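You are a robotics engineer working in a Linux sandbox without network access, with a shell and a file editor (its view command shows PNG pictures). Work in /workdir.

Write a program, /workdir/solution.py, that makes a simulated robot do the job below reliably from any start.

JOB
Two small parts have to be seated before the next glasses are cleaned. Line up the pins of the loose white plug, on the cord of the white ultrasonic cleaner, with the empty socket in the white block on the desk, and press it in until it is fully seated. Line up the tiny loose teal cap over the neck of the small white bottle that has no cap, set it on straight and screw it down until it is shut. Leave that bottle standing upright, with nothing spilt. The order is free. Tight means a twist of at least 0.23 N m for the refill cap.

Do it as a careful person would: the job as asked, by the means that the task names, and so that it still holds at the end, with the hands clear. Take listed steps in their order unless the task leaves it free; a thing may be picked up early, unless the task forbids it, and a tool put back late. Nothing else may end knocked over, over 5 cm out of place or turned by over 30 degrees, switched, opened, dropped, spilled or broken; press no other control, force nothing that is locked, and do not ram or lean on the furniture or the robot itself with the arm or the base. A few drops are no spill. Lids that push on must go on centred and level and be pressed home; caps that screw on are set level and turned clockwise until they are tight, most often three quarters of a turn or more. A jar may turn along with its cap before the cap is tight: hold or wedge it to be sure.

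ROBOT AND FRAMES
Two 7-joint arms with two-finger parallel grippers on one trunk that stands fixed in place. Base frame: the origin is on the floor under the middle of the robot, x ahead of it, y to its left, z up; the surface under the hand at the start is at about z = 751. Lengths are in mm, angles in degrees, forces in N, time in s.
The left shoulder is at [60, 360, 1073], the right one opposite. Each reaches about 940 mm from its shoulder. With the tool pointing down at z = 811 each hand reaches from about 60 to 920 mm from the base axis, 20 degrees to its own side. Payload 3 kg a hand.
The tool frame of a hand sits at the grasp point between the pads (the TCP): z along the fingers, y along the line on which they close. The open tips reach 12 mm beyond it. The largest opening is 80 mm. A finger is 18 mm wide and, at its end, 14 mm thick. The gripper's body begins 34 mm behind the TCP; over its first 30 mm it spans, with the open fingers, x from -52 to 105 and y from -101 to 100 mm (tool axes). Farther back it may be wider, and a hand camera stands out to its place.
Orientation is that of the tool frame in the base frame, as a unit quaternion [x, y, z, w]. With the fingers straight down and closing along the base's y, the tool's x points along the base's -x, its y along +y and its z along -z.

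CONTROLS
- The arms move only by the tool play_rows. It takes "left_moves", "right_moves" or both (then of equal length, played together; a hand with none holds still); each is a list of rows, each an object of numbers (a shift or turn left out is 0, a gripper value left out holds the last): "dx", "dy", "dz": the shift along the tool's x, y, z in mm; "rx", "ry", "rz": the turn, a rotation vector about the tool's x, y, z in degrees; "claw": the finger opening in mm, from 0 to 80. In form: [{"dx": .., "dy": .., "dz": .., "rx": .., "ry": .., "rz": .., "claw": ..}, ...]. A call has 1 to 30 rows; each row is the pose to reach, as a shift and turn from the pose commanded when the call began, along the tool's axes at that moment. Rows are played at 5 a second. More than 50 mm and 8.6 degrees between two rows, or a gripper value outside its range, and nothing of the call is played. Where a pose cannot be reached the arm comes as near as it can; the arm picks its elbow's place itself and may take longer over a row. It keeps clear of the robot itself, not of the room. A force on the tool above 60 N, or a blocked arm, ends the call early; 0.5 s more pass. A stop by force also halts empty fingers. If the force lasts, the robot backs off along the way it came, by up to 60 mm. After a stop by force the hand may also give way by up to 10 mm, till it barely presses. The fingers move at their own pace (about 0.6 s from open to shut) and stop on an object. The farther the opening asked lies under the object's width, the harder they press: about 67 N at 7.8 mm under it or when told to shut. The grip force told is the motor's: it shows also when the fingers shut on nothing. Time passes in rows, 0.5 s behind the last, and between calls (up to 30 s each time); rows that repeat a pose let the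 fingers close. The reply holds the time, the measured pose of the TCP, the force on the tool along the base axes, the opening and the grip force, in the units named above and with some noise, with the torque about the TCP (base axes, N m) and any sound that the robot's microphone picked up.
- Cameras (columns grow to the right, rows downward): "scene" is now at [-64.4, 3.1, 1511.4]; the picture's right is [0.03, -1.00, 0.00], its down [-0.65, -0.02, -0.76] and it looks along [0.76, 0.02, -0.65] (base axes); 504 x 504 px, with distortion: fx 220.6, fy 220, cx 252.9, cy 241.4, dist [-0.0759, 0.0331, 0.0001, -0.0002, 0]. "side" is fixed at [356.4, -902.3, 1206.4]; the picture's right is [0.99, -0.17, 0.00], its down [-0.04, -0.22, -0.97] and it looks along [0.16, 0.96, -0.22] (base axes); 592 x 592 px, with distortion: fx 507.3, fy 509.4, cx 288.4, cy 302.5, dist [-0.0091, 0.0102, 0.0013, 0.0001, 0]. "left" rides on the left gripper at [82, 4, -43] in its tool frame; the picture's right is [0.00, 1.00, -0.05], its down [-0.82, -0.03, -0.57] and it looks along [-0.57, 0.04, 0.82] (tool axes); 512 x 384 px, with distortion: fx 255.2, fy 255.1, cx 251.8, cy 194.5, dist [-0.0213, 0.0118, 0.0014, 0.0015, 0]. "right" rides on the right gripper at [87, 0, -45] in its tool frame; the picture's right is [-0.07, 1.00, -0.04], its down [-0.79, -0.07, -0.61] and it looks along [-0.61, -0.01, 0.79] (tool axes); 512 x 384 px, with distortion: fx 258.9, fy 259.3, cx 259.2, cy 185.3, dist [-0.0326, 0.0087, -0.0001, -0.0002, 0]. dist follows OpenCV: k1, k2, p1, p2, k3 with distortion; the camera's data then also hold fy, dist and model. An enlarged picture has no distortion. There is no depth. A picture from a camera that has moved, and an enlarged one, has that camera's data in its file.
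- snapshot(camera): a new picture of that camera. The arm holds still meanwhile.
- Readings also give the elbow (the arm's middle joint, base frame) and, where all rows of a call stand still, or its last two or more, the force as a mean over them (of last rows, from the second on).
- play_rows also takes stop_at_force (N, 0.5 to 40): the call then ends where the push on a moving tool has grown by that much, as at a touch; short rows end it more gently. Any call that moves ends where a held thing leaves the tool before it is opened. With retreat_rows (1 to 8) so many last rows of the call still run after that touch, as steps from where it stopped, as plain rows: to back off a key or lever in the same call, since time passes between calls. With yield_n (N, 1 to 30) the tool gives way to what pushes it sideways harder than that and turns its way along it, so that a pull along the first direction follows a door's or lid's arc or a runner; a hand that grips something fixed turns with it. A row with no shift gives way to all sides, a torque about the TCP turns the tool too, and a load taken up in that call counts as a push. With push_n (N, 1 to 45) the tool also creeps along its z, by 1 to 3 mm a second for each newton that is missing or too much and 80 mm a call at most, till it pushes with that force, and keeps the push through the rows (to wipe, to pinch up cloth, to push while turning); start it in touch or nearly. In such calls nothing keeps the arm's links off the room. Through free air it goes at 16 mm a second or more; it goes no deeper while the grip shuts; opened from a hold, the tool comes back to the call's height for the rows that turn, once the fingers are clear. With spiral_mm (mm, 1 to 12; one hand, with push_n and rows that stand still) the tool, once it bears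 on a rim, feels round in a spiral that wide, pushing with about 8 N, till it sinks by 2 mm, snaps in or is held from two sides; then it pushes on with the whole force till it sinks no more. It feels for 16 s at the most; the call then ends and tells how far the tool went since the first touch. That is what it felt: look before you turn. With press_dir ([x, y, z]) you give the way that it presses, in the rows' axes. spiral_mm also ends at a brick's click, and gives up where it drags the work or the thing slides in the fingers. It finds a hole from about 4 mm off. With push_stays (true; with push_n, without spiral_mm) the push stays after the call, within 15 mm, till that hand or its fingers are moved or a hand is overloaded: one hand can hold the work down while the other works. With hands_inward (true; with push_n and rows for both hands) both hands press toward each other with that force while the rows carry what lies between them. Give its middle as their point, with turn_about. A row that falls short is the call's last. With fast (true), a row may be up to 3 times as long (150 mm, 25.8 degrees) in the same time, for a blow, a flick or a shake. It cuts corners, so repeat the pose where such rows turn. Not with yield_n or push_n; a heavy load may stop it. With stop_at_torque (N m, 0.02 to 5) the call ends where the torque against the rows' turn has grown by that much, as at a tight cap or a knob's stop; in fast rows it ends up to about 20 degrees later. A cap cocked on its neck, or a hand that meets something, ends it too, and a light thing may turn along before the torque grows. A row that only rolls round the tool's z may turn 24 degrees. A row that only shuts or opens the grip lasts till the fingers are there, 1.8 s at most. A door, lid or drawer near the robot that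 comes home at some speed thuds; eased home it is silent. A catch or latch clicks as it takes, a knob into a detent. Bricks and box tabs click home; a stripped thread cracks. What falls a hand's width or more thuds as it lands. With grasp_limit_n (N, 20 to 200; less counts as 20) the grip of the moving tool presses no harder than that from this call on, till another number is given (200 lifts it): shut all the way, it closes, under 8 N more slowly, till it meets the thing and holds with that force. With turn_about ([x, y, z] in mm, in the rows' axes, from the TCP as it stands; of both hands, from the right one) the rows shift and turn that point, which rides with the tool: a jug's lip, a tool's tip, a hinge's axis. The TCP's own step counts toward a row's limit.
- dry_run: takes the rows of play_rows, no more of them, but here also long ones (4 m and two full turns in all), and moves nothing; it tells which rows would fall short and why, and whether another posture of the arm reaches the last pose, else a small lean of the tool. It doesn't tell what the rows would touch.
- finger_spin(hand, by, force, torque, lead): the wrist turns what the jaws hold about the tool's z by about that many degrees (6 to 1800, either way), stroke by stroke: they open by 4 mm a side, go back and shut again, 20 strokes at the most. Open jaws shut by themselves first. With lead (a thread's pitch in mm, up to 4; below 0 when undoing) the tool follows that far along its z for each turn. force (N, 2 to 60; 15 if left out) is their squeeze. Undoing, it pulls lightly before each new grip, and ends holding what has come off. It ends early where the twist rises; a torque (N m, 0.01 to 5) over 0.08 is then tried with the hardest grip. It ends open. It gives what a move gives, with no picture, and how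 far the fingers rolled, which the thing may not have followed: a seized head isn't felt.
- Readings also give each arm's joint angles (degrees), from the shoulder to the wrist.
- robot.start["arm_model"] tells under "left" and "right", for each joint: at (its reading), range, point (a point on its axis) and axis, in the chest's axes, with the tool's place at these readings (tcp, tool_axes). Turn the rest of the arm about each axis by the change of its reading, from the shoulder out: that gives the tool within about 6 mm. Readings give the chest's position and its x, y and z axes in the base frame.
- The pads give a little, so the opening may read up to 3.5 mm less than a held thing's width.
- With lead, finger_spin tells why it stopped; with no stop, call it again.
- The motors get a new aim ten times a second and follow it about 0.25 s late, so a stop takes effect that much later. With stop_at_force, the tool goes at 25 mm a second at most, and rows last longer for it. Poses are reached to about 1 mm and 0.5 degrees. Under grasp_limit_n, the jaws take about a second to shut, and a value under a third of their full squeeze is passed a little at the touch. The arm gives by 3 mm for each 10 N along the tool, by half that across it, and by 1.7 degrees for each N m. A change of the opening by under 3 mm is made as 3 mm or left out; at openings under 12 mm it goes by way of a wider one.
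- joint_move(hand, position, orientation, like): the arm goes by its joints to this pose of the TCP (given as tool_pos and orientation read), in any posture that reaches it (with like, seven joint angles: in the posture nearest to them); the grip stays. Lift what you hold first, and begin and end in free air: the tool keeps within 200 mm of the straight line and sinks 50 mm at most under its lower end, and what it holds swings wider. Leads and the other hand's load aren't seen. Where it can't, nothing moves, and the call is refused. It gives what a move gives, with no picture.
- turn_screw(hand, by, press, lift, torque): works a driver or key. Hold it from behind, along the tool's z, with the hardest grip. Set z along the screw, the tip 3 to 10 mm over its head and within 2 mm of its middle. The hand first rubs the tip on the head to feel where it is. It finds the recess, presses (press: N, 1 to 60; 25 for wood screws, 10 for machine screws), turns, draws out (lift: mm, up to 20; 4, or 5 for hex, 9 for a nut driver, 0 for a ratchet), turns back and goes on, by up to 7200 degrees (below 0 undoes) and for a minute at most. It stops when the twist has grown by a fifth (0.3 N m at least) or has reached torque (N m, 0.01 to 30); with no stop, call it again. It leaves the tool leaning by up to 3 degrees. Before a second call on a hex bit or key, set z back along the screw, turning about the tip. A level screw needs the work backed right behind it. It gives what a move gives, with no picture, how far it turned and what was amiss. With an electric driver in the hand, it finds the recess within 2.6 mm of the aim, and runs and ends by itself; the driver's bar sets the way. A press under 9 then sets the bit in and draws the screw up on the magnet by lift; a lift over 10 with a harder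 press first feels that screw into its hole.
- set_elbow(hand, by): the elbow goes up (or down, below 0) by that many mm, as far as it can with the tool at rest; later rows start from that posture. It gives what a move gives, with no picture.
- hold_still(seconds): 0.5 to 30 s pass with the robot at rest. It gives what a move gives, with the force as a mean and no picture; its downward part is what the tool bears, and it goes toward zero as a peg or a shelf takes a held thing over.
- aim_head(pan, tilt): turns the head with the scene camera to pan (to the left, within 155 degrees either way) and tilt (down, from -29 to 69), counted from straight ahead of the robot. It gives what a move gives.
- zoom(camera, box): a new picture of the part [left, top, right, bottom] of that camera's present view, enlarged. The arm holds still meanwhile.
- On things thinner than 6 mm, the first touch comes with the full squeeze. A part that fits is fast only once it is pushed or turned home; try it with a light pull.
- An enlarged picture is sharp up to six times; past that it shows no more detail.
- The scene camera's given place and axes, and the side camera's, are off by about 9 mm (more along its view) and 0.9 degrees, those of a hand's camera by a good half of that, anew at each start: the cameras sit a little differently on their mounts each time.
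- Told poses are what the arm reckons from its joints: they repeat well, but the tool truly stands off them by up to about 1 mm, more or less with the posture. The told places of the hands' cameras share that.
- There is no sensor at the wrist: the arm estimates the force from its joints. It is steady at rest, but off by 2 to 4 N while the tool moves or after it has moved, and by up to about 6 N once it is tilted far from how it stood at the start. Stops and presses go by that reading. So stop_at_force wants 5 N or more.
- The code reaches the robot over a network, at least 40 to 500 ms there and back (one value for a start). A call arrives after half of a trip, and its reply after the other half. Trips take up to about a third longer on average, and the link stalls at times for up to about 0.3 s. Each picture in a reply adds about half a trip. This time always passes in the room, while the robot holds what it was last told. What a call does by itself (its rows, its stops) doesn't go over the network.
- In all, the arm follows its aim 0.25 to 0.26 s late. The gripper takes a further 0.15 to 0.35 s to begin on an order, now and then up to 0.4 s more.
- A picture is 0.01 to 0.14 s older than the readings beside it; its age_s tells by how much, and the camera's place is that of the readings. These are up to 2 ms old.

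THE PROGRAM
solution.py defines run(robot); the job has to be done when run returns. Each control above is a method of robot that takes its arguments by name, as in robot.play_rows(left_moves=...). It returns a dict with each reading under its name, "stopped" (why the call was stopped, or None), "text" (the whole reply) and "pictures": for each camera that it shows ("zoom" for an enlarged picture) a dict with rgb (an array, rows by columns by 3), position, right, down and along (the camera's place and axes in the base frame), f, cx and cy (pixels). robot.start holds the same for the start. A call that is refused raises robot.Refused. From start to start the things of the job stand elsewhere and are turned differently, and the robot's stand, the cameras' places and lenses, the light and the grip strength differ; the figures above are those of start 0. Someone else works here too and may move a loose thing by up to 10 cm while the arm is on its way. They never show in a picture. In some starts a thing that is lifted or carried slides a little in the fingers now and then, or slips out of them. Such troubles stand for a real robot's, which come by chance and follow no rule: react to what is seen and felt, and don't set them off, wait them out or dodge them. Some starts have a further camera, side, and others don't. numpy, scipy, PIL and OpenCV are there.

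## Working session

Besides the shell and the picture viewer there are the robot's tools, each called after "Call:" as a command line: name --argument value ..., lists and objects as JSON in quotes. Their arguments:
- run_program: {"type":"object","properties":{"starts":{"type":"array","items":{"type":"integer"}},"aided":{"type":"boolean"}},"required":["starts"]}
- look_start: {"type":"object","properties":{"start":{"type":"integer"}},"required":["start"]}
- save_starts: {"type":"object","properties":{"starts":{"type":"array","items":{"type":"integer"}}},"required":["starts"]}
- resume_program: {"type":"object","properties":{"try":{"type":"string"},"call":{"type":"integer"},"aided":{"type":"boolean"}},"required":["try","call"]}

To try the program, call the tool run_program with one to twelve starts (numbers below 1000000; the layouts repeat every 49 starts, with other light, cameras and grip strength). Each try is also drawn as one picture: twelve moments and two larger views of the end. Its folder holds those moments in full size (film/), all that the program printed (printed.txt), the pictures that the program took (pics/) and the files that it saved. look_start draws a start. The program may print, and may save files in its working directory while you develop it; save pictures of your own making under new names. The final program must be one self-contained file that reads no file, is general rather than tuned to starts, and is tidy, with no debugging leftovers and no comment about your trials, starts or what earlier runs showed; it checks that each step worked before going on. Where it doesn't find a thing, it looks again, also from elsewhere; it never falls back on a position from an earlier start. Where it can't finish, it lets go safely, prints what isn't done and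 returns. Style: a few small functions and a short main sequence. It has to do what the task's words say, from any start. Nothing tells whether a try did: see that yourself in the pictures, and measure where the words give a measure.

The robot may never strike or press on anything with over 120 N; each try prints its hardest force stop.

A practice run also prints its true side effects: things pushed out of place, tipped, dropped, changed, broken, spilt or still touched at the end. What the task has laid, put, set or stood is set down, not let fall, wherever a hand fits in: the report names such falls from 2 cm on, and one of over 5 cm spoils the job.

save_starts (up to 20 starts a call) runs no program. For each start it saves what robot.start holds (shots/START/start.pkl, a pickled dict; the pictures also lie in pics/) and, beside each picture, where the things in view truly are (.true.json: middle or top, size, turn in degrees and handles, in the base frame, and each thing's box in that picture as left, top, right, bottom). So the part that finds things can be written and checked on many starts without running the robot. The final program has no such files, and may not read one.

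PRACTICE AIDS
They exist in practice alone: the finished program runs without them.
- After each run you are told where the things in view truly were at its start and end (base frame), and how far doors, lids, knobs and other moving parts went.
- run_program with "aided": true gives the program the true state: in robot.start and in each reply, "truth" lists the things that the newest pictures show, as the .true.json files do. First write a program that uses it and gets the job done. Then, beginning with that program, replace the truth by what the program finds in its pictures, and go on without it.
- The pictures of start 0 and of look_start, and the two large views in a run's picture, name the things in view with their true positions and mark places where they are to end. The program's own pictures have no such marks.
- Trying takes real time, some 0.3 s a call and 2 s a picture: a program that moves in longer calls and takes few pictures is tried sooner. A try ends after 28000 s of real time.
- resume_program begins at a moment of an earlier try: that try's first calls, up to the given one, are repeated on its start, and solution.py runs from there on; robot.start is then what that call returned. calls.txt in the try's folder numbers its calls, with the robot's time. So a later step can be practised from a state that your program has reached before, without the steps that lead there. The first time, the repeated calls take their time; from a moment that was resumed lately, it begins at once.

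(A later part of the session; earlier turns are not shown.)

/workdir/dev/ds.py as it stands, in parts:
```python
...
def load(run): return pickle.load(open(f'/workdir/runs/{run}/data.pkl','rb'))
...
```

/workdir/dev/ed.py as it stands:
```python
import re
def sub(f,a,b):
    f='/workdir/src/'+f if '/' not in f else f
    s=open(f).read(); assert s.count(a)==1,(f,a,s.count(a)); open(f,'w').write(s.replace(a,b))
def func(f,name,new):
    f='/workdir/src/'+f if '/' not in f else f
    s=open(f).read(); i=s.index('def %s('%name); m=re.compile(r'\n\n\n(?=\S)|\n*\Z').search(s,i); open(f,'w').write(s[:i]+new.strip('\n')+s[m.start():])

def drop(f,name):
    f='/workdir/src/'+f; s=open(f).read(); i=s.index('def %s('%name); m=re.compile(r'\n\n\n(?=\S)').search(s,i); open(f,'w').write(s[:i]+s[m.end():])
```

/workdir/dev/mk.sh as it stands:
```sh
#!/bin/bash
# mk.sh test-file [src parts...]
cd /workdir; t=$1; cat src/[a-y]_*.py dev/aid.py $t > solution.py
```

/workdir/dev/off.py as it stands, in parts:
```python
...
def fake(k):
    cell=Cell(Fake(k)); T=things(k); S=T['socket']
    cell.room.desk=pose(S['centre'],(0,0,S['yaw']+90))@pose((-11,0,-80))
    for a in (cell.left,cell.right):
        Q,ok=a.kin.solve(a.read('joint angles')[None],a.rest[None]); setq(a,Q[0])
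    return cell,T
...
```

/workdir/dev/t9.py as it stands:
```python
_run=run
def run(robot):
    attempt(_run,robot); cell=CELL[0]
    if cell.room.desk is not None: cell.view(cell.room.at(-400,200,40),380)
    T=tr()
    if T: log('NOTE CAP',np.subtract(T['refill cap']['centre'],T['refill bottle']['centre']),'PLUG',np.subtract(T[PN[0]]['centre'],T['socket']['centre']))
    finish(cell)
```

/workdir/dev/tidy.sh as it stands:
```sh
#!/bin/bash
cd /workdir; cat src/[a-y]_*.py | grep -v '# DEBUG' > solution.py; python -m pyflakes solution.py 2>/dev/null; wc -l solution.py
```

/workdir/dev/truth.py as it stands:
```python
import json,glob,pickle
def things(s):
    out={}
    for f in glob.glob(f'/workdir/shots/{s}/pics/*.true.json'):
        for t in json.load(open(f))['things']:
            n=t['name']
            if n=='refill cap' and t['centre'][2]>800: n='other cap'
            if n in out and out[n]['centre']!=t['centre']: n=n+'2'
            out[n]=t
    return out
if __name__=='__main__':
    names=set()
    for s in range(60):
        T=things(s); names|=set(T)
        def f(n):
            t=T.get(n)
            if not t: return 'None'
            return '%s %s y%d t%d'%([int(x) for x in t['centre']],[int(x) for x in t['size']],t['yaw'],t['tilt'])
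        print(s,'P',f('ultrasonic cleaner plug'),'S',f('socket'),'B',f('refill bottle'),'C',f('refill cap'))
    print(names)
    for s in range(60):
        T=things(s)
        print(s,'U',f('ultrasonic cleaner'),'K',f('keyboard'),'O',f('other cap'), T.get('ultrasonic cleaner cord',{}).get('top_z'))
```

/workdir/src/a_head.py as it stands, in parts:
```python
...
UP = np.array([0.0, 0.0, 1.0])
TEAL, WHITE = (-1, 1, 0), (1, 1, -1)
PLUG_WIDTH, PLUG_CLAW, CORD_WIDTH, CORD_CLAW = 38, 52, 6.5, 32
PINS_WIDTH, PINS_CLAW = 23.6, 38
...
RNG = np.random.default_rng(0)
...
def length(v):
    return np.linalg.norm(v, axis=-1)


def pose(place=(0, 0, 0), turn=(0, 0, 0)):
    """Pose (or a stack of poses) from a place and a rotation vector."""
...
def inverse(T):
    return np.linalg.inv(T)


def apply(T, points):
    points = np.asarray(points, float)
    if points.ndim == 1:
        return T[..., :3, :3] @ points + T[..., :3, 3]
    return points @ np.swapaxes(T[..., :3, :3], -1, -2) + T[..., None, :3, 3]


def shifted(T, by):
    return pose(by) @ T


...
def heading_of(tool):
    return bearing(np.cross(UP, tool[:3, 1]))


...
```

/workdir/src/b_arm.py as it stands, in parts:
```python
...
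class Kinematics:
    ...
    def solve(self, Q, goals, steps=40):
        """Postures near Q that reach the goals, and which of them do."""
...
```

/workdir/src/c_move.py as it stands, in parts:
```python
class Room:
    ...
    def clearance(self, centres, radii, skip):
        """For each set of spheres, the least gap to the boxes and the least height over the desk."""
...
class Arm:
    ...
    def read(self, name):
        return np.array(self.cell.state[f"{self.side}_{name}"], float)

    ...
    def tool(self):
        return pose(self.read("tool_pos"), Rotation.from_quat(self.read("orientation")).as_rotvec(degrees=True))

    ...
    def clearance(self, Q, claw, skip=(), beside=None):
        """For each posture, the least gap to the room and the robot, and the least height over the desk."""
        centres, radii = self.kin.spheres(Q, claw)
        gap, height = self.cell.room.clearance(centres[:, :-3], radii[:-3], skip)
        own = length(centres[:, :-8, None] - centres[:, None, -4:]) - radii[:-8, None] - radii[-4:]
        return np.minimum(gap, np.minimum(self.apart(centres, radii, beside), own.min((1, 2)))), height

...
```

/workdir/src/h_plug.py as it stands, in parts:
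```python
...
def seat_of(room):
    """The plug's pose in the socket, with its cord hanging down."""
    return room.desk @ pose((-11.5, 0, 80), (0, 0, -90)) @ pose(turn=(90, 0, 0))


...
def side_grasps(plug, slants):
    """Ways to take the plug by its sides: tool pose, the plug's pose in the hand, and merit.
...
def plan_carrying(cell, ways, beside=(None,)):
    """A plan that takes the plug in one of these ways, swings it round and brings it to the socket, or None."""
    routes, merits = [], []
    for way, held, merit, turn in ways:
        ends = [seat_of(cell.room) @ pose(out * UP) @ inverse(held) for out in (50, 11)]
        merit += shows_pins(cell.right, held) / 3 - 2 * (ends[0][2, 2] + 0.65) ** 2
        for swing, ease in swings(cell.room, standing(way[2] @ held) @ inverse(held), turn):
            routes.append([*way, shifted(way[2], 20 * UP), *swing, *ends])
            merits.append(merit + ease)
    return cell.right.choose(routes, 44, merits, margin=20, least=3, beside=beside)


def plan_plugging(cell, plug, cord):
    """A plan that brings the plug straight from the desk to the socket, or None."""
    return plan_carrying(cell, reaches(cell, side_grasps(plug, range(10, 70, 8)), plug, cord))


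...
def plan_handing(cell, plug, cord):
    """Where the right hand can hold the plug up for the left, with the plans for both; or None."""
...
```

```bash
cd /workdir && cat > /tmp/r.py <<'EOF'
exec(open('/workdir/dev/off.py').read())
for k in (23021,23):
  cell,T=fake(k); a=cell.right; K=a.kin
  S,E,W=K.points[[1,3,4]]; t=K.tool[:3,3]
  print(K.points,length(S-E),length(E-W),length(W-t),(t-W)@K.tool[:3,:3])
  d0=cell.room.desk.copy(); print(d0[:3,3])
  Q0=RNG.uniform(K.low,K.high,(300,7)); Q0[:,3]=70; Q0[:,1]=60; Q0[:,0]/=2;Q0[:,2]/=2
  K.low[3]=27
  for g,held,m in side_grasps(np.eye(4),range(2,60,8)):
    if m: continue
    row=[]
    for dx in (-3,0,3,6,9):
        cell.room.desk=d0@pose((dx,0,0))
        end=seat_of(cell.room)@pose(11*UP)@inverse(held)
        Q,ok=K.solve(Q0,end,80); Q=Q[ok]
        if len(Q):
            gp,h=a.clearance(Q,44); free=np.minimum(gp,h)>3
            row.append('%3d/%3d e%2d'%(free.sum(),len(Q),Q[:,3].max()))
        else: row.append('     -     ')
    print(end[:3,2].round(2),int(heading_of(end)),row, length(end[:3,3]-S).round())
EOF
python /tmp/r.py
```

```text
[[  59.8 -360.2 1072.9]
 [  59.8 -360.2 1072.9]
 [  48.3 -360.6 1388.7]
 [ 130.6 -354.7 1391.7]
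 [ 522.3 -326.4 1397.4]
 [ 522.3 -326.4 1397.4]
 [ 609.9 -320.2 1290.2]] 326.61342593347257 392.7623581760349 225.00066666567906 [-87.76   6.45 207.08]
[ 973. -152.  750.]
[ 1.    0.   -0.03] 0 ['100/100 e40', ' 74/ 74 e36', ' 42/ 42 e29', '     -     ', '     -     '] 948.0
[ 1.    0.   -0.03] -180 ['  0/ 66 e40', '  0/ 43 e35', '     -     ', '     -     ', '     -     '] 948.0
[ 0.98  0.   -0.17] 0 [' 63/ 63 e36', ' 34/ 34 e29', '     -     ', '     -     ', '     -     '] 948.0
[ 0.98  0.   -0.17] -180 ['     -     ', '     -     ', '     -     ', '     -     ', '     -     '] 948.0
[ 0.95  0.   -0.31] 0 [' 37/ 37 e35', '     -     ', '     -     ', '     -     ', '     -     '] 948.0
[ 0.95  0.   -0.31] -180 ['  0/ 33 e35', '     -     ', '     -     ', '     -     ', '     -     '] 948.0
[ 0.9   0.   -0.44] 0 [' 98/ 98 e41', ' 27/ 27 e37', '     -     ', '     -     ', '     -     '] 948.0
[ 0.9   0.   -0.44] -180 ['  0/ 60 e41', '  0/ 23 e37', '     -     ', '     -     ', '     -     '] 948.0
[ 0.83  0.   -0.56] 0 ['155/155 e43', '114/114 e39', ' 33/ 33 e34', '     -     ', '     -     '] 948.0
[ 0.83  0.   -0.56] -180 ['171/171 e43', '137/137 e39', ' 33/ 33 e34', '     -     ', '     -     '] 948.0
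[ 0.74  0.   -0.67] 0 ['137/137 e40', ' 54/ 54 e35', '     -     ', '     -     ', '     -     '] 949.0
[ 0.74  0.   -0.67] -180 ['148/148 e40', ' 66/ 66 e35', '     -     ', '     -     ', '     -     '] 949.0
[ 0.64  0.   -0.77] 0 ['     -     ', '     -     ', '     -     ', '     -     ', '     -     '] 949.0
[ 0.64  0.   -0.77] -180 ['     -     ', '     -     ', '     -     ', '     -     ', '     -     '] 949.0
[ 0.53  0.   -0.85] 0 ['     -     ', '     -     ', '     -     ', '     -     ', '     -     '] 950.0
[ 0.53  0.   -0.85] -180 ['     -     ', '     -     ', '     -     ', '     -     ', '     -     '] 950.0
[[  60.  -359.9 1072.9]
 [  60.  -359.9 1072.9]
 [  11.  -377.6 1384.6]
 [  84.5 -342.7 1398.1]
 [ 433.9 -179.1 1324.3]
 [ 433.9 -179.1 1324.3]
 [ 513.8 -142.1 1217.3]] 326.5748459388751 392.7998981669929 224.91340555867276 [-79.82  36.98 207.  ]
[941.04 -49.96 739.  ]
[ 1.    0.09 -0.03] 5 [' 96/ 96 e40', ' 80/ 80 e36', ' 40/ 40 e29', '     -     ', '     -     '] 949.0
[ 1.    0.09 -0.03] -174 ['  0/ 69 e39', '  0/ 35 e34', '     -     ', '     -     ', '     -     '] 949.0
[ 0.98  0.09 -0.17] 5 [' 66/ 66 e37', ' 41/ 41 e32', '     -     ', '     -     ', '     -     '] 949.0
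[ 0.98  0.09 -0.17] -174 ['     -     ', '     -     ', '     -     ', '     -     ', '     -     '] 949.0
[ 0.95  0.08 -0.31] 5 [' 43/ 43 e36', '     -     ', '     -     ', '     -     ', '     -     '] 948.0
[ 0.95  0.08 -0.31] -174 ['  0/ 32 e36', '     -     ', '     -     ', '     -     ', '     -     '] 948.0
[ 0.9   0.08 -0.44] 5 [' 99/ 99 e40', ' 29/ 29 e36', '     -     ', '     -     ', '     -     '] 949.0
[ 0.9   0.08 -0.44] -174 ['  0/ 38 e40', '  0/ 15 e36', '     -     ', '     -     ', '     -     '] 949.0
[ 0.83  0.07 -0.56] 5 ['155/155 e42', ' 98/ 98 e38', ' 28/ 28 e33', '     -     ', '     -     '] 949.0
[ 0.83  0.07 -0.56] -174 ['108/108 e42', ' 48/ 48 e38', ' 15/ 15 e32', '     -     ', '     -     '] 949.0
[ 0.74  0.06 -0.67] 5 ['139/139 e39', ' 45/ 45 e34', '     -     ', '     -     ', '     -     '] 949.0
[ 0.74  0.06 -0.67] -174 ['149/149 e39', ' 48/ 48 e34', '     -     ', '     -     ', '     -     '] 949.0
[ 0.64  0.06 -0.77] 5 ['     -     ', '     -     ', '     -     ', '     -     ', '     -     '] 950.0
[ 0.64  0.06 -0.77] -174 ['     -     ', '     -     ', '     -     ', '     -     ', '     -     '] 950.0
[ 0.53  0.05 -0.85] 5 ['     -     ', '     -     ', '     -     ', '     -     ', '     -     '] 950.0
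[ 0.53  0.05 -0.85] -174 ['     -     ', '     -     ', '     -     ', '     -     ', '     -     '] 950.0
```

```bash
cd /workdir && python - <<'EOF'
exec(open('dev/ed.py').read())
sub('h_plug.py','''    """A plan that takes the plug in one of these ways, swings it round and brings it to the socket, or None."""
    routes, merits = [], []
    for way, held, merit, turn in ways:
        ends = [seat_of(cell.room) @ pose(out * UP) @ inverse(held) for out in (50, 11)]
''','''    """A plan that takes the plug in one of these ways, swings it round and brings it to the socket, or None.

    For a socket at the end of the arm's reach, the plug is taken nearer to the fingertips.
    """
    seat, routes, merits = seat_of(cell.room), [], []
    lacking = np.clip(length(apply(seat, 18 * UP) - cell.right.kin.points[1]) - ARM_REACH, 0, 8)
    for way, held, merit, turn in ways:
        way, held = way @ pose(-lacking * UP), shifted(held, lacking * UP)
        ends = [seat @ pose(out * UP) @ inverse(held) for out in (50, 11)]
''')
sub('a_head.py','''PLUG_WIDTH, PLUG_CLAW,''','''ARM_REACH = 936
PLUG_WIDTH, PLUG_CLAW,''')
EOF
cat > /tmp/r.py <<'EOF'
exec(open('/workdir/dev/off.py').read())
DBG=[]
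D=pickle.load(open('/workdir/runs/103_start23021/data.pkl','rb')); e=D['cord'][0]
cell,T=fake(23021); d0=cell.room.desk.copy(); cell.room.boxes['bottle']=e['boxes']['bottle']
for dx in (-6,0,3,6,9):
    cell.room.desk=d0@pose((dx,0,0)); t=time.time()
    p=plan_plugging(cell,e['plug'],e['r'])
    print(dx,p and (round(p.worth,2),p.postures[-1].round(),(inverse(p.route[2])@e['plug'])[:3,3]),round(time.time()-t))
    if dx==3:
        h=plan_handing(cell,e['plug'],e['r']); print('  handing',h and h.worth,DBG)
EOF
python /tmp/r.py; grep -n -i -E "stop|force" runs/101_start25223/calls.txt | head; cat dev/res.sh
```

```text
-6 (np.float64(1.48), array([  27.,   88.,  -43.,   43.,  -21.,   -4., -111.]), array([-0., -0.,  7.])) 1
0 (np.float64(1.52), array([  24.,   83.,  -27.,   44.,   -4.,    3., -142.]), array([-0.  , -0.  , 10.83])) 1
3 (np.float64(1.51), array([  24.,   83.,  -27.,   44.,   -5.,    3., -142.]), array([-0.  , -0.  , 13.65])) 1
  handing 1.5192228441023088 [(-195, 0, 0, [1.5, 1.9, 2.6]), (-210, 0, 30, [1.6, None, None]), (-180, 0, -30, [0.6, 1.9, 2.6]), (-190, 0, -90, [1.8, 1.6, 2.4]), (-30, 0, 90, [1.3, 1.9, 1.3]), (-195, 0, 0, [1.6, 1.7, 1.9]), (-210, 0, 30, [1.8, None, None]), (-180, 0, -30, [None, None, None]), (-190, 0, -90, [2.6, 1.6, 2.4]), (-30, 0, 90, [1.0, 1.8, 1.5])]
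6 (np.float64(1.41), array([  23.,   84.,  -27.,   42.,   -6.,    4., -142.]), array([-0.,  0., 15.])) 1
9 (np.float64(1.21), array([  22.,   86.,  -26.,   38.,   -5.,    6., -142.]), array([-0.,  0., 15.])) 2
#!/bin/bash
cd /workdir/runs; for d in $1*; do echo "== $d $(grep -c shift_plug $d/log.txt)sh $(grep -c drag_plug $d/log.txt)dr $(grep -c ' hook ' $d/log.txt)hk $(grep -E '^(NOTE|CLEANER|END)' $d/log.txt | tr -s ' ' | tr '\n' ' ') leant:$(grep -o 'leant on something, up to [0-9]*' $d/long.txt | awk '{print $NF}' | sort -n | tail -1) thud:$(grep -c thud $d/long.txt)"; grep -E "TROUBLE|Traceback|Error" $d/log.txt | cut -c1-150; done
```

```bash
cd /workdir && dev/mk.sh dev/t9.py && echo ok
```

```text
ok
```

Call:
run_program --starts '[628,677,611,660,726,25223]' --aided true

```text
start 628: the program ran to its end; ended at 510 s after 366 calls; force stops 0; side effects: none; picture: runs/104_start628/film.png
truly, at the start (base frame, mm): ultrasonic cleaner plug middle [698.0, 26.0, 773.0], turned 75.0 degrees; socket middle [984.0, -152.0, 830.0], turned -90.0 degrees; refill bottle middle [555.0, 117.0, 802.0], turned 36.0 degrees; cleaner start button middle [739.0, 185.0, 834.0], slid to -0.0 (shut 0.0, open 2.0); cleaner lid middle [801.0, 245.0, 843.0], turned to -0.0 degrees (shut 0.0, open 98.0); refill cap middle [607.0, -40.0, 757.0], turned -94.0 degrees; ultrasonic cleaner middle [790.0, 245.0, 792.0], turned -90.0 degrees; refill cap middle [729.0, 540.0, 851.0], turned -77.0 degrees; keyboard middle [980.0, 173.0, 1040.0], turned -88.0 degrees
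truly, at the end (base frame, mm): ultrasonic cleaner plug middle [970.0, -151.0, 830.0], turned -90.0 degrees; socket middle [984.0, -152.0, 830.0], turned -90.0 degrees; refill bottle middle [557.0, 118.0, 802.0], turned 30.0 degrees; measuring jug middle [543.0, 626.0, 822.0], turned -104.0 degrees
truly, parts that move: cleaner start button slides from 0 (shut) to 2 (open) mm: -0 at the start, -0 to -0 on the way, -0 at the end; cleaner lid turns from 0 (shut) to 98 (open) degrees: -0 at the start, -0 to -0 on the way, -0 at the end; reading glasses left temple turns from 84 (shut) to 0 (open) degrees: 0 at the start, 0 to 0 on the way, 0 at the end; reading glasses right temple turns from 88 (shut) to 0 (open) degrees: 0 at the start, 0 to 0 on the way, 0 at the end; desk lamp switch slides from 0 (shut) to 2 (open) mm: -0 at the start, -0 to -0 on the way, -0 at the end; top pedestal drawer slides from 0 (shut) to 455 (open) mm: 0 at the start, 0 to 0 on the way, 0 at the end; middle pedestal drawer slides from 0 (shut) to 455 (open) mm: 0 at the start, 0 to 0 on the way, 0 at the end

start 677: the program ran to its end; ended at 517 s after 381 calls; force stops 1, the hardest at 70 N; side effects: none; picture: runs/104_start677/film.png
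truly, at the start (base frame, mm): ultrasonic cleaner plug middle [698.0, 26.0, 773.0], turned 75.0 degrees; socket middle [984.0, -151.0, 830.0], turned -90.0 degrees; refill bottle middle [555.0, 117.0, 802.0], turned 36.0 degrees; cleaner start button middle [739.0, 186.0, 834.0], slid to -0.0 (shut 0.0, open 2.0); cleaner lid middle [801.0, 245.0, 843.0], turned to -0.0 degrees (shut 0.0, open 98.0); ultrasonic cleaner middle [790.0, 245.0, 792.0], turned -90.0 degrees; keyboard middle [979.0, 174.0, 1040.0], turned -88.0 degrees; refill cap middle [728.0, 540.0, 851.0], turned -77.0 degrees; ultrasonic cleaner cord middle [796.0, 17.0, 776.0]; lens brush middle [844.0, 411.0, 757.0], turned 13.0 degrees; refill cap middle [607.0, -40.0, 757.0], turned -94.0 degrees; reading glasses middle [936.0, 145.0, 773.0], turned -82.0 degrees; empty refill bottle middle [728.0, 540.0, 803.0], turned -77.0 degrees
truly, at the end (base frame, mm): ultrasonic cleaner plug middle [970.0, -151.0, 830.0], turned -91.0 degrees; socket middle [984.0, -151.0, 830.0], turned -90.0 degrees; refill bottle middle [554.0, 112.0, 802.0], turned 37.0 degrees; measuring jug middle [543.0, 626.0, 822.0], turned -104.0 degrees
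truly, parts that move: cleaner start button slides from 0 (shut) to 2 (open) mm: -0 at the start, -0 to -0 on the way, -0 at the end; cleaner lid turns from 0 (shut) to 98 (open) degrees: -0 at the start, -0 to -0 on the way, -0 at the end; reading glasses left temple turns from 84 (shut) to 0 (open) degrees: 0 at the start, 0 to 0 on the way, 0 at the end; reading glasses right temple turns from 88 (shut) to 0 (open) degrees: 0 at the start, 0 to 0 on the way, 0 at the end; desk lamp switch slides from 0 (shut) to 2 (open) mm: -0 at the start, -0 to -0 on the way, -0 at the end; top pedestal drawer slides from 0 (shut) to 455 (open) mm: 0 at the start, 0 to 0 on the way, 0 at the end; middle pedestal drawer slides from 0 (shut) to 455 (open) mm: 0 at the start, 0 to 0 on the way, 0 at the end

start 611: the program ran to its end; ended at 662 s after 451 calls; force stops 0; side effects: none; picture: runs/104_start611/film.png
truly, at the start (base frame, mm): ultrasonic cleaner plug middle [866.0, 54.0, 760.0], turned -35.0 degrees; socket middle [952.0, -49.0, 819.0], turned -85.0 degrees; refill bottle middle [497.0, 328.0, 791.0], turned -36.0 degrees; cleaner start button middle [678.0, 265.0, 823.0], slid to -0.0 (shut 0.0, open 2.0); cleaner lid middle [734.0, 330.0, 832.0], turned to -0.0 degrees (shut 0.0, open 98.0); refill cap middle [564.0, 40.0, 746.0], turned -80.0 degrees; refill cap middle [653.0, 616.0, 840.0], turned -48.0 degrees; ultrasonic cleaner middle [723.0, 329.0, 781.0], turned -85.0 degrees
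truly, at the end (base frame, mm): ultrasonic cleaner plug middle [938.0, -50.0, 819.0], turned -87.0 degrees; socket middle [952.0, -49.0, 819.0], turned -85.0 degrees; refill bottle middle [496.0, 328.0, 791.0], turned -37.0 degrees; refill cap middle [496.0, 328.0, 838.0], turned 110.0 degrees
truly, parts that move: cleaner start button slides from 0 (shut) to 2 (open) mm: -0 at the start, -0 to -0 on the way, -0 at the end; cleaner lid turns from 0 (shut) to 98 (open) degrees: -0 at the start, -0 to -0 on the way, -0 at the end; reading glasses left temple turns from 84 (shut) to 0 (open) degrees: 0 at the start, 0 to 0 on the way, 0 at the end; desk lamp switch slides from 0 (shut) to 2 (open) mm: -0 at the start, -0 to -0 on the way, -0 at the end; reading glasses right temple turns from 88 (shut) to 0 (open) degrees: 0 at the start, 0 to 0 on the way, 0 at the end; top pedestal drawer slides from 0 (shut) to 455 (open) mm: 0 at the start, 0 to 0 on the way, 0 at the end; computer power button slides from 0 (shut) to 2 (open) mm: -0 at the start, -0 to -0 on the way, -0 at the end; middle pedestal drawer slides from 0 (shut) to 455 (open) mm: 0 at the start, 0 to 0 on the way, 0 at the end

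start 660: the program ran to its end; ended at 836 s after 531 calls; force stops 0; side effects: none; picture: runs/104_start660/film.png
truly, at the start (base frame, mm): ultrasonic cleaner plug middle [866.0, 55.0, 760.0], turned -35.0 degrees; socket middle [952.0, -49.0, 819.0], turned -85.0 degrees; refill bottle middle [497.0, 328.0, 791.0], turned -36.0 degrees; cleaner start button middle [678.0, 265.0, 823.0], slid to -0.0 (shut 0.0, open 2.0); cleaner lid middle [734.0, 330.0, 832.0], turned to -0.0 degrees (shut 0.0, open 98.0); ultrasonic cleaner middle [723.0, 329.0, 781.0], turned -85.0 degrees; refill cap middle [653.0, 616.0, 840.0], turned -48.0 degrees; empty refill bottle middle [653.0, 616.0, 792.0], turned -48.0 degrees; keyboard middle [927.0, 296.0, 1027.0], turned -86.0 degrees; lens brush middle [720.0, 523.0, 747.0], turned 32.0 degrees; refill cap middle [564.0, 40.0, 746.0], turned -80.0 degrees
truly, at the end (base frame, mm): ultrasonic cleaner plug middle [938.0, -50.0, 819.0], turned -85.0 degrees; socket middle [952.0, -49.0, 819.0], turned -85.0 degrees; refill bottle middle [501.0, 323.0, 791.0], turned -35.0 degrees; refill cap middle [501.0, 323.0, 838.0], turned 111.0 degrees
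truly, parts that move: cleaner start button slides from 0 (shut) to 2 (open) mm: -0 at the start, -0 to -0 on the way, -0 at the end; cleaner lid turns from 0 (shut) to 98 (open) degrees: -0 at the start, -0 to -0 on the way, -0 at the end; reading glasses left temple turns from 84 (shut) to 0 (open) degrees: 0 at the start, 0 to 0 on the way, 0 at the end; reading glasses right temple turns from 88 (shut) to 0 (open) degrees: 0 at the start, 0 to 0 on the way, 0 at the end; desk lamp switch slides from 0 (shut) to 2 (open) mm: -0 at the start, -0 to -0 on the way, -0 at the end; computer power button slides from 0 (shut) to 2 (open) mm: -0 at the start, -0 to -0 on the way, -0 at the end; top pedestal drawer slides from 0 (shut) to 455 (open) mm: 0 at the start, 0 to 0 on the way, 0 at the end; middle pedestal drawer slides from 0 (shut) to 455 (open) mm: 0 at the start, 0 to 0 on the way, 0 at the end
plug_in, try 1: what the hand carried slipped out or got caught
plug_in, try 2: the plug has turned in the fingers

start 726: the program ran to its end; ended at 686 s after 362 calls; force stops 0; side effects: none; picture: runs/104_start726/film.png
truly, at the start (base frame, mm): ultrasonic cleaner plug middle [699.0, 27.0, 773.0], turned 74.0 degrees; socket middle [984.0, -152.0, 830.0], turned -90.0 degrees; refill bottle middle [555.0, 117.0, 802.0], turned 36.0 degrees; cleaner start button middle [739.0, 185.0, 834.0], slid to -0.0 (shut 0.0, open 2.0); cleaner lid middle [801.0, 245.0, 843.0], turned to -0.0 degrees (shut 0.0, open 98.0); keyboard middle [980.0, 173.0, 1040.0], turned -88.0 degrees; refill cap middle [607.0, -40.0, 757.0], turned -94.0 degrees; ultrasonic cleaner middle [790.0, 245.0, 792.0], turned -90.0 degrees
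truly, at the end (base frame, mm): ultrasonic cleaner plug middle [970.0, -151.0, 830.0], turned -90.0 degrees; socket middle [984.0, -152.0, 830.0], turned -90.0 degrees; refill bottle middle [556.0, 119.0, 802.0], turned 36.0 degrees; measuring jug middle [543.0, 626.0, 822.0], turned -104.0 degrees
truly, parts that move: cleaner start button slides from 0 (shut) to 2 (open) mm: -0 at the start, -0 to -0 on the way, -0 at the end; cleaner lid turns from 0 (shut) to 98 (open) degrees: -0 at the start, -0 to -0 on the way, -0 at the end; reading glasses left temple turns from 84 (shut) to 0 (open) degrees: 0 at the start, 0 to 0 on the way, 0 at the end; desk lamp switch slides from 0 (shut) to 2 (open) mm: -0 at the start, -0 to -0 on the way, -0 at the end; reading glasses right temple turns from 88 (shut) to 0 (open) degrees: 0 at the start, 0 to 0 on the way, 0 at the end; top pedestal drawer slides from 0 (shut) to 455 (open) mm: 0 at the start, 0 to 0 on the way, 0 at the end; middle pedestal drawer slides from 0 (shut) to 455 (open) mm: 0 at the start, 0 to 0 on the way, 0 at the end

start 25223: the program ran to its end; ended at 957 s after 576 calls; force stops 0; side effects: none; picture: runs/104_start25223/film.png
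truly, at the start (base frame, mm): ultrasonic cleaner plug middle [580.0, 34.0, 760.0], turned -103.0 degrees; socket middle [825.0, -130.0, 819.0], turned -86.0 degrees; refill bottle middle [426.0, 176.0, 791.0], turned 172.0 degrees; cleaner lid middle [614.0, 252.0, 832.0], turned to -0.0 degrees (shut 0.0, open 98.0); cleaner start button middle [556.0, 188.0, 823.0], slid to -0.0 (shut 0.0, open 2.0); refill cap middle [535.0, 534.0, 840.0], turned -61.0 degrees; ultrasonic cleaner middle [603.0, 251.0, 781.0], turned -86.0 degrees; keyboard middle [797.0, 194.0, 1027.0], turned -84.0 degrees; empty refill bottle middle [535.0, 534.0, 792.0], turned -61.0 degrees; lens brush middle [627.0, 499.0, 746.0], turned -66.0 degrees; ultrasonic cleaner cord middle [590.0, 60.0, 778.0]; measuring jug middle [337.0, 615.0, 811.0], turned -77.0 degrees; reading glasses middle [755.0, 162.0, 762.0], turned -78.0 degrees; funnel middle [519.0, 635.0, 768.0], turned -78.0 degrees; computer power button middle [916.0, 334.0, 885.0], slid to -0.0 (shut 0.0, open 2.0)
truly, at the end (base frame, mm): ultrasonic cleaner plug middle [811.0, -131.0, 819.0], turned -85.0 degrees; socket middle [825.0, -130.0, 819.0], turned -86.0 degrees; refill bottle middle [425.0, 177.0, 791.0], turned 170.0 degrees; refill cap middle [535.0, 534.0, 840.0], turned -61.0 degrees; measuring jug middle [337.0, 615.0, 811.0], turned -77.0 degrees; empty refill bottle middle [535.0, 534.0, 792.0], turned -61.0 degrees
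truly, parts that move: cleaner lid turns from 0 (shut) to 98 (open) degrees: -0 at the start, -0 to -0 on the way, -0 at the end; cleaner start button slides from 0 (shut) to 2 (open) mm: -0 at the start, -0 to -0 on the way, -0 at the end; computer power button slides from 0 (shut) to 2 (open) mm: -0 at the start, -0 to -0 on the way, -0 at the end; reading glasses left temple turns from 84 (shut) to 0 (open) degrees: 0 at the start, 0 to 0 on the way, 0 at the end; desk lamp switch slides from 0 (shut) to 2 (open) mm: -0 at the start, -0 to -0 on the way, -0 at the end; reading glasses right temple turns from 88 (shut) to 0 (open) degrees: 0 at the start, 0 to 0 on the way, 0 at the end; monitor screen turns from 0 (shut) to 15 (open) degrees: -0 at the start, -0 to -0 on the way, -0 at the end; top pedestal drawer slides from 0 (shut) to 455 (open) mm: 0 at the start, 0 to 0 on the way, 0 at the end
plug_in, try 1: the fingers missed what they should take
```

```bash
cd /workdir && cp good_101.py solution.py; dev/res.sh 104; for s in 628 677 726 611 660; do echo "--- $s"; grep -E "survey|plan_plug|plan_hand|in hand|enter|touch|  in |spiral|insert_plug|TROUBLE|snap" runs/104_start$s/log.txt | cut -c1-170; grep -E "  press [-0-9]" runs/104_start$s/log.txt | tail -4 | cut -c1-110; done
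```

```text
== 104_start25223 1sh 1dr 1hk NOTE CAP [ 0. 0. 47.] PLUG [-14. -1. 0.] CLEANER moved [0. 0. 0.] END 952.3  leant: thud:0
TROUBLE plug_in the fingers missed what they should take 
== 104_start611 1sh 0dr 2hk NOTE CAP [ 0. 0. 47.] PLUG [-14. -1. 0.] CLEANER moved [0. 0. 0.] END 658.4  leant: thud:0
== 104_start628 0sh 0dr 2hk NOTE CAP [ 0. 0. 47.] PLUG [-14. 1. 0.] CLEANER moved [0. 0. 0.] END 506.8  leant: thud:0
== 104_start660 1sh 0dr 2hk NOTE CAP [ 0. 0. 47.] PLUG [-14. -1. 0.] CLEANER moved [0. 0. 0.] END 831.7  leant: thud:0
TROUBLE plug_in what the hand carried slipped out or got caught 
TROUBLE plug_in the plug has turned in the fingers 
== 104_start677 0sh 0dr 4hk NOTE CAP [ 0. 0. 47.] PLUG [-14. 0. 0.] CLEANER moved [0. 0. 0.] END 513.5  leant: thud:0
== 104_start726 0sh 0dr 1hk NOTE CAP [ 0. 0. 47.] PLUG [-14. 1. 0.] CLEANER moved [0. 0. 0.] END 678.7  leant: thud:0
--- 628
#54 survey  socket [ 983.8 -152.1  829.3] yaw -90.5 [-1.6  1.2  0.4 -0.4 -0.5 -0.1] [-0.   0.6  3.5  0.1  0.3 -0.2] [ 1.3 -1.4 15.3 -0.  -0.4  0.3] n=10 (5s)
#91 plan_plugging Plan(1.15 right [ 46.  37.  -9. 101. -48.  33. -86.] [ 941.6 -151.7  835.2] z[ 0.83 -0.01 -0.56] h180) {side l35 r-0 h0.0 a0 w-165} 
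  in hand 0.93 [ 0.12  0.24 -0.72] [-5.68  0.07  0.53]
  enter 8.0 [[ 26.  92. -41.  37.   8.   1.  41.]] (array([94.29]), array([-9.99]))
  touch 12.8 176.3 [938.6, -151.4, 832.8] F [-1.5, 2.2, -0.8] gap 35.8 ([957.0, -151.0, 828.0], -91.0, 95)
  in 10.4 177.1 [941.0, -151.1, 833.1] F [-13.6, 0.4, -1.2] gap 35.8 ([959.0, -151.0, 828.0], -91.0, 95)
#131 insert_plug   
  touch 13.2 210.3 [922.6, -151.3, 830.3] F [1.7, 0.5, -2.2] gap 0.0 ([959.0, -151.0, 831.0], -91.0, 88)
   #160 play_ r 220.5 [935.3, -149.8, 828.2] F [-19.8, -0.9, -0.4] Tz 0.06 -0.31 gap 0.0 38.0 [  13.   79.    4.   42. -151.   30.  -28.]  ['heard: snap']
  press 2.5 219.7 [933.4, -149.8, 828.4] F [-21.8, -1.4, -0.6] gap 0.0 ([968.0, -151.0, 830.0], -92.0, 89)
  press 0.6 220.5 [935.3, -149.8, 828.2] F [-19.8, -0.9, -0.4] gap 0.0 ([969.0, -151.0, 830.0], -92.0, 89)
  press 0.2 221.3 [935.7, -149.8, 827.6] F [-25.0, -2.1, 0.0] gap 0.0 ([970.0, -151.0, 830.0], -92.0, 90)
  press -0.4 222.1 [936.3, -150.4, 827.7] F [-40.3, -6.2, 3.2] gap 0.0 ([970.0, -151.0, 830.0], -90.0, 90)
--- 677
#52 survey  socket [ 984.6 -150.8  828.9] yaw -90.5 [ 1.2 -0.1 -3.4  0.1  0.3  0.6] [ 0.2 -1.1 -1.3 -0.5 -0.3 -0.3] [ 8.6 -5.3 10.2  0.2 -0.9 -0.1] n=10 (5s)
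#89 plan_plugging Plan(1.41 right [ 54.  37. -16. 104. -59.  31. -73.] [ 942.3 -150.4  836.9] z[ 0.74 -0.01 -0.67] h179) {side l42 r-0 h0.0 a-0 w-165} 
  in hand 0.92 [-2.26  0.73 -3.69] [ 3.71 -0.01 -0.81]
  enter 8.0 [[ 21.  85. -20.  37.   3.  22.  24.]] (array([66.93]), array([7.5]))
  touch 11.3 170.5 [938.8, -151.1, 836.9] F [5.4, 4.0, 1.0] gap 36.0 ([959.0, -151.0, 829.0], -92.0, 92)
  in 10.5 171.3 [939.6, -150.9, 836.8] F [-5.2, 3.8, 1.2] gap 36.0 ([960.0, -151.0, 829.0], -92.0, 91)
#129 insert_plug   
  touch 13.6 197.9 [923.0, -149.6, 829.4] F [0.5, -0.5, 0.9] gap 0.0 ([960.0, -151.0, 830.0], -93.0, 88)
   #156 play_ r 208.0 [936.3, -149.6, 828.4] F [-33.6, -7.4, 7.1] Tz 0.06 -0.5 gap 0.0 19.0 [  14.   80.   -0.   40. -148.   29.  -27.]  ['heard: snap']
  press 2.0 207.2 [934.6, -149.7, 828.3] F [-22.9, -4.0, 5.7] gap 0.0 ([969.0, -151.0, 830.0], -92.0, 90)
  press 0.3 208.0 [936.3, -149.6, 828.4] F [-33.6, -7.4, 7.1] gap 0.0 ([970.0, -151.0, 830.0], -92.0, 90)
  press 0.0 208.8 [936.6, -150.0, 828.4] F [-39.7, -8.8, 9.1] gap 0.0 ([970.0, -151.0, 830.0], -91.0, 90)
  press 0.7 209.7 [935.9, -151.4, 827.2] F [-1.8, -0.9, 0.6] gap 9.8 ([970.0, -151.0, 830.0], -91.0, 90)
--- 726
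#55 survey  socket [ 983.2 -151.6  829.8] yaw -90.5 [-1.   1.3 -4.1 -0.4 -0.2 -0. ] [-1.8 -3.3  7.3  0.2  0.1 -0.1] [5.2 0.7 4.2 0.1 0.6 0.1] n=10 
#94 plan_plugging Plan(1.19 right [ 33.  35.   5. 106. -81.  32. -71.] [ 942.2 -151.3  836.5] z[ 0.74 -0.01 -0.67] h179) {side l43 r-11 h0.0 a0 w-176} 
  in hand 0.93 [-0.54 -1.57 -0.29] [-4.89  0.    0.68]
  enter 8.0 [[ 20.  86. -21.  37.  -6.  10.  35.]] (array([71.17]), array([8.22]))
  touch 12.6 239.4 [939.7, -151.9, 836.7] F [1.9, -0.6, -2.7] gap 36.0 ([957.0, -152.0, 829.0], -90.0, 92)
  in 10.1 240.9 [942.2, -151.8, 837.0] F [-10.6, -2.1, -1.2] gap 36.0 ([960.0, -152.0, 829.0], -90.0, 92)
#131 insert_plug   
  touch 13.1 279.5 [922.2, -150.7, 829.6] F [0.5, -3.1, 0.7] gap 0.0 ([960.0, -152.0, 831.0], -90.0, 87)
   #159 play_ r 297.1 [936.0, -150.0, 827.9] F [-27.4, -8.3, 3.2] Tz -0.06 0.11 gap 0.0 0.0 [  13.   80.    4.   41. -150.   30.  -29.]  ['heard: snap']
  press 0.3 295.8 [935.0, -150.0, 827.9] F [-24.7, -6.1, 4.1] gap 0.0 ([969.0, -151.0, 830.0], -92.0, 90)
  press -0.7 297.1 [936.0, -150.0, 827.9] F [-27.4, -8.3, 3.2] gap 0.0 ([970.0, -151.0, 830.0], -92.0, 90)
  press -0.9 298.4 [936.2, -150.6, 827.8] F [-35.7, -10.7, 3.5] gap 0.0 ([970.0, -151.0, 830.0], -91.0, 90)
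  press -1.0 299.7 [936.3, -150.6, 827.8] F [-49.4, -13.2, 7.4] gap 0.0 ([970.0, -151.0, 830.0], -90.0, 90)
--- 611
#59 survey  socket [950.7 -48.8 818.4] yaw -85.3 [-0.3  2.5 -2.7 -0.9 -0.1  0.2] [-0.5 -1.1 -3.4 -0.   0.3 -0.1] [-2.8  1.1  3.   0.1 -0.   0.2] n=11 (6s)
#101 plan_plugging  NONE 
#101 plan_handing   (13s)
#173 plan_plugging Plan(2.07 right [  20.   64.   16.   47.  -13.   72. -171.] [908.  -52.3 823. ] z[ 0.9   0.07 -0.44] h5) {side l3 r-0 h0.0 a0 w-18} 
  in hand 0.98 [1.03 0.57 1.63] [-1.37 -2.29 -0.16]
  enter 14.0 [[  32.   93.  -47.   37.   -7.   -3. -119.]] (array([60.48]), array([11.35]))
  touch 14.0 313.2 [906.5, -52.8, 821.8] F [-2.5, 0.8, -0.8] gap 36.0 ([924.0, -51.0, 818.0], -85.0, 92)
   #213 play_ r 322.4 [913.0, -52.6, 821.6] F [-0.5, 6.5, -2.8] Tz -0.25 0.05 gap 36.0 49.2 [  26.   97.  -42.   23.  -17.    2. -115.] {'push_n': 15, 'spiral_mm': 5} ['r
  spiral 7.5 322.4 [913.0, -52.6, 821.6] F [-0.5, 6.5, -2.8] gap 36.0 ([931.0, -51.0, 818.0], -85.0, 92)
  in 7.5 323.2 [913.0, -52.6, 821.6] F [-0.7, 6.4, -2.8] gap 36.0 ([931.0, -51.0, 818.0], -85.0, 92)
#216 insert_plug   
  touch 13.3 353.7 [889.6, -53.6, 819.3] F [-0.5, 3.4, 1.9] gap 0.0 ([931.0, -51.0, 819.0], -83.0, 89)
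   #245 play_ r 365.1 [903.4, -50.1, 818.6] F [-26.6, -1.8, 9.5] Tz -0.1 -0.25 gap 0.0 38.3 [  23.   81.   -4.   40. -144.   30.  -26.]  ['heard: snap']
  press 2.4 363.5 [900.3, -49.9, 818.9] F [-24.0, -0.1, 8.6] gap 0.0 ([934.0, -50.0, 819.0], -87.0, 90)
  press 1.1 364.3 [901.6, -50.0, 819.1] F [-21.6, -0.4, 7.5] gap 0.0 ([936.0, -50.0, 819.0], -87.0, 89)
  press -0.7 365.1 [903.4, -50.1, 818.6] F [-26.6, -1.8, 9.5] gap 0.0 ([938.0, -50.0, 819.0], -87.0, 90)
  press -0.9 365.9 [903.6, -50.2, 818.6] F [-40.3, -6.9, 11.4] gap 0.0 ([938.0, -50.0, 819.0], -87.0, 90)
--- 660
#55 survey  socket [951.2 -48.5 818.6] yaw -85.7 [ 1.1  3.2  0.4 -1.4  0.4  0.1] [-0.1  1.3 -4.6 -0.2  0.1 -0.2] [ 5.9  2.3 -4.2 -0.2  0.2 -0.4] n=11 (6s)
#99 plan_plugging  NONE 
#99 plan_handing   (13s)
TROUBLE plug_in what the hand carried slipped out or got caught 
#174 plan_plugging Plan(1.35 right [ -10.   66.   55.   74.  -53.   51. -178.] [906.8 -51.8 820.5] z[ 0.98  0.07 -0.17] h4) {side l16 r3 h0.0 a0 w-42} 
  in hand 0.85 [-0.11  0.68 -0.07] [ 1.07 -6.38 -7.77]
#210 insert_plug FAILED the plug has turned in the fingers
TROUBLE plug_in the plug has turned in the fingers 
#255 plan_plugging Plan(2.69 right [  30.   64.   -0.   45.    6.   80. -145.] [908.5 -51.7 824.8] z[ 0.83  0.06 -0.56] h4) {side l10 r2 h0.0 a-0 w11} 
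  in hand 0.88 [-0.75 -0.9   2.02] [-0.61  4.64  3.95]
  enter 8.0 [[  30.   90.  -34.   37.   -4.    9. -128.]] (array([78.99]), array([31.6]))
  touch 19.1 472.1 [902.4, -52.5, 825.1] F [0.2, -1.6, 1.2] gap 39.4 ([919.0, -51.0, 817.0], -83.0, 88)
   #294 play_ r 477.2 [911.3, -51.8, 828.6] F [0.0, -3.4, -0.7] Tz 0.13 0.45 gap 37.5 20.9 [  33.   86.  -35.   42.   -9.    6. -123.] {'push_n': 15, 'spiral_mm': 5} ['th
  spiral 10.0 477.2 [911.3, -51.8, 828.6] F [0.0, -3.4, -0.7] gap 37.5 ([927.0, -51.0, 820.0], -85.0, 85)
  in 9.9 478.5 [911.4, -51.7, 828.6] F [-0.3, -3.0, -0.1] gap 37.5 ([927.0, -51.0, 820.0], -86.0, 86)
#297 insert_plug   
  touch 11.8 510.6 [891.5, -52.5, 819.5] F [0.7, -2.4, 2.0] gap 0.0 ([927.0, -50.0, 820.0], -86.0, 88)
   #325 play_ r 522.0 [902.8, -51.0, 817.8] F [-23.2, -9.7, 7.0] Tz 0.08 0.45 gap 0.0 17.2 [  23.   80.   -4.   41. -143.   30.  -27.]  ['heard: snap']
  press 0.5 522.0 [902.8, -51.0, 817.8] F [-23.2, -9.7, 7.0] gap 0.0 ([937.0, -50.0, 819.0], -87.0, 89)
  press -0.2 522.9 [903.5, -51.3, 817.3] F [-27.6, -10.7, 7.6] gap 0.0 ([938.0, -50.0, 819.0], -87.0, 90)
  press -0.3 523.8 [903.6, -51.3, 817.3] F [-33.1, -13.0, 7.8] gap 0.0 ([938.0, -50.0, 819.0], -87.0, 90)
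  press -1.1 524.8 [904.4, -51.7, 817.3] F [-50.0, -19.5, 11.9] gap 0.0 ([938.0, -50.0, 819.0], -85.0, 90)
```

```bash
cd /workdir && dev/tidy.sh && python dev/lint.py && cp solution.py good_105.py && cp -r src src_bak_105
```

```text
1596 solution.py
unused globals set()
unused methods {'__init__'}
unused attrs set()
long survey 30
long choose 29
[]
```

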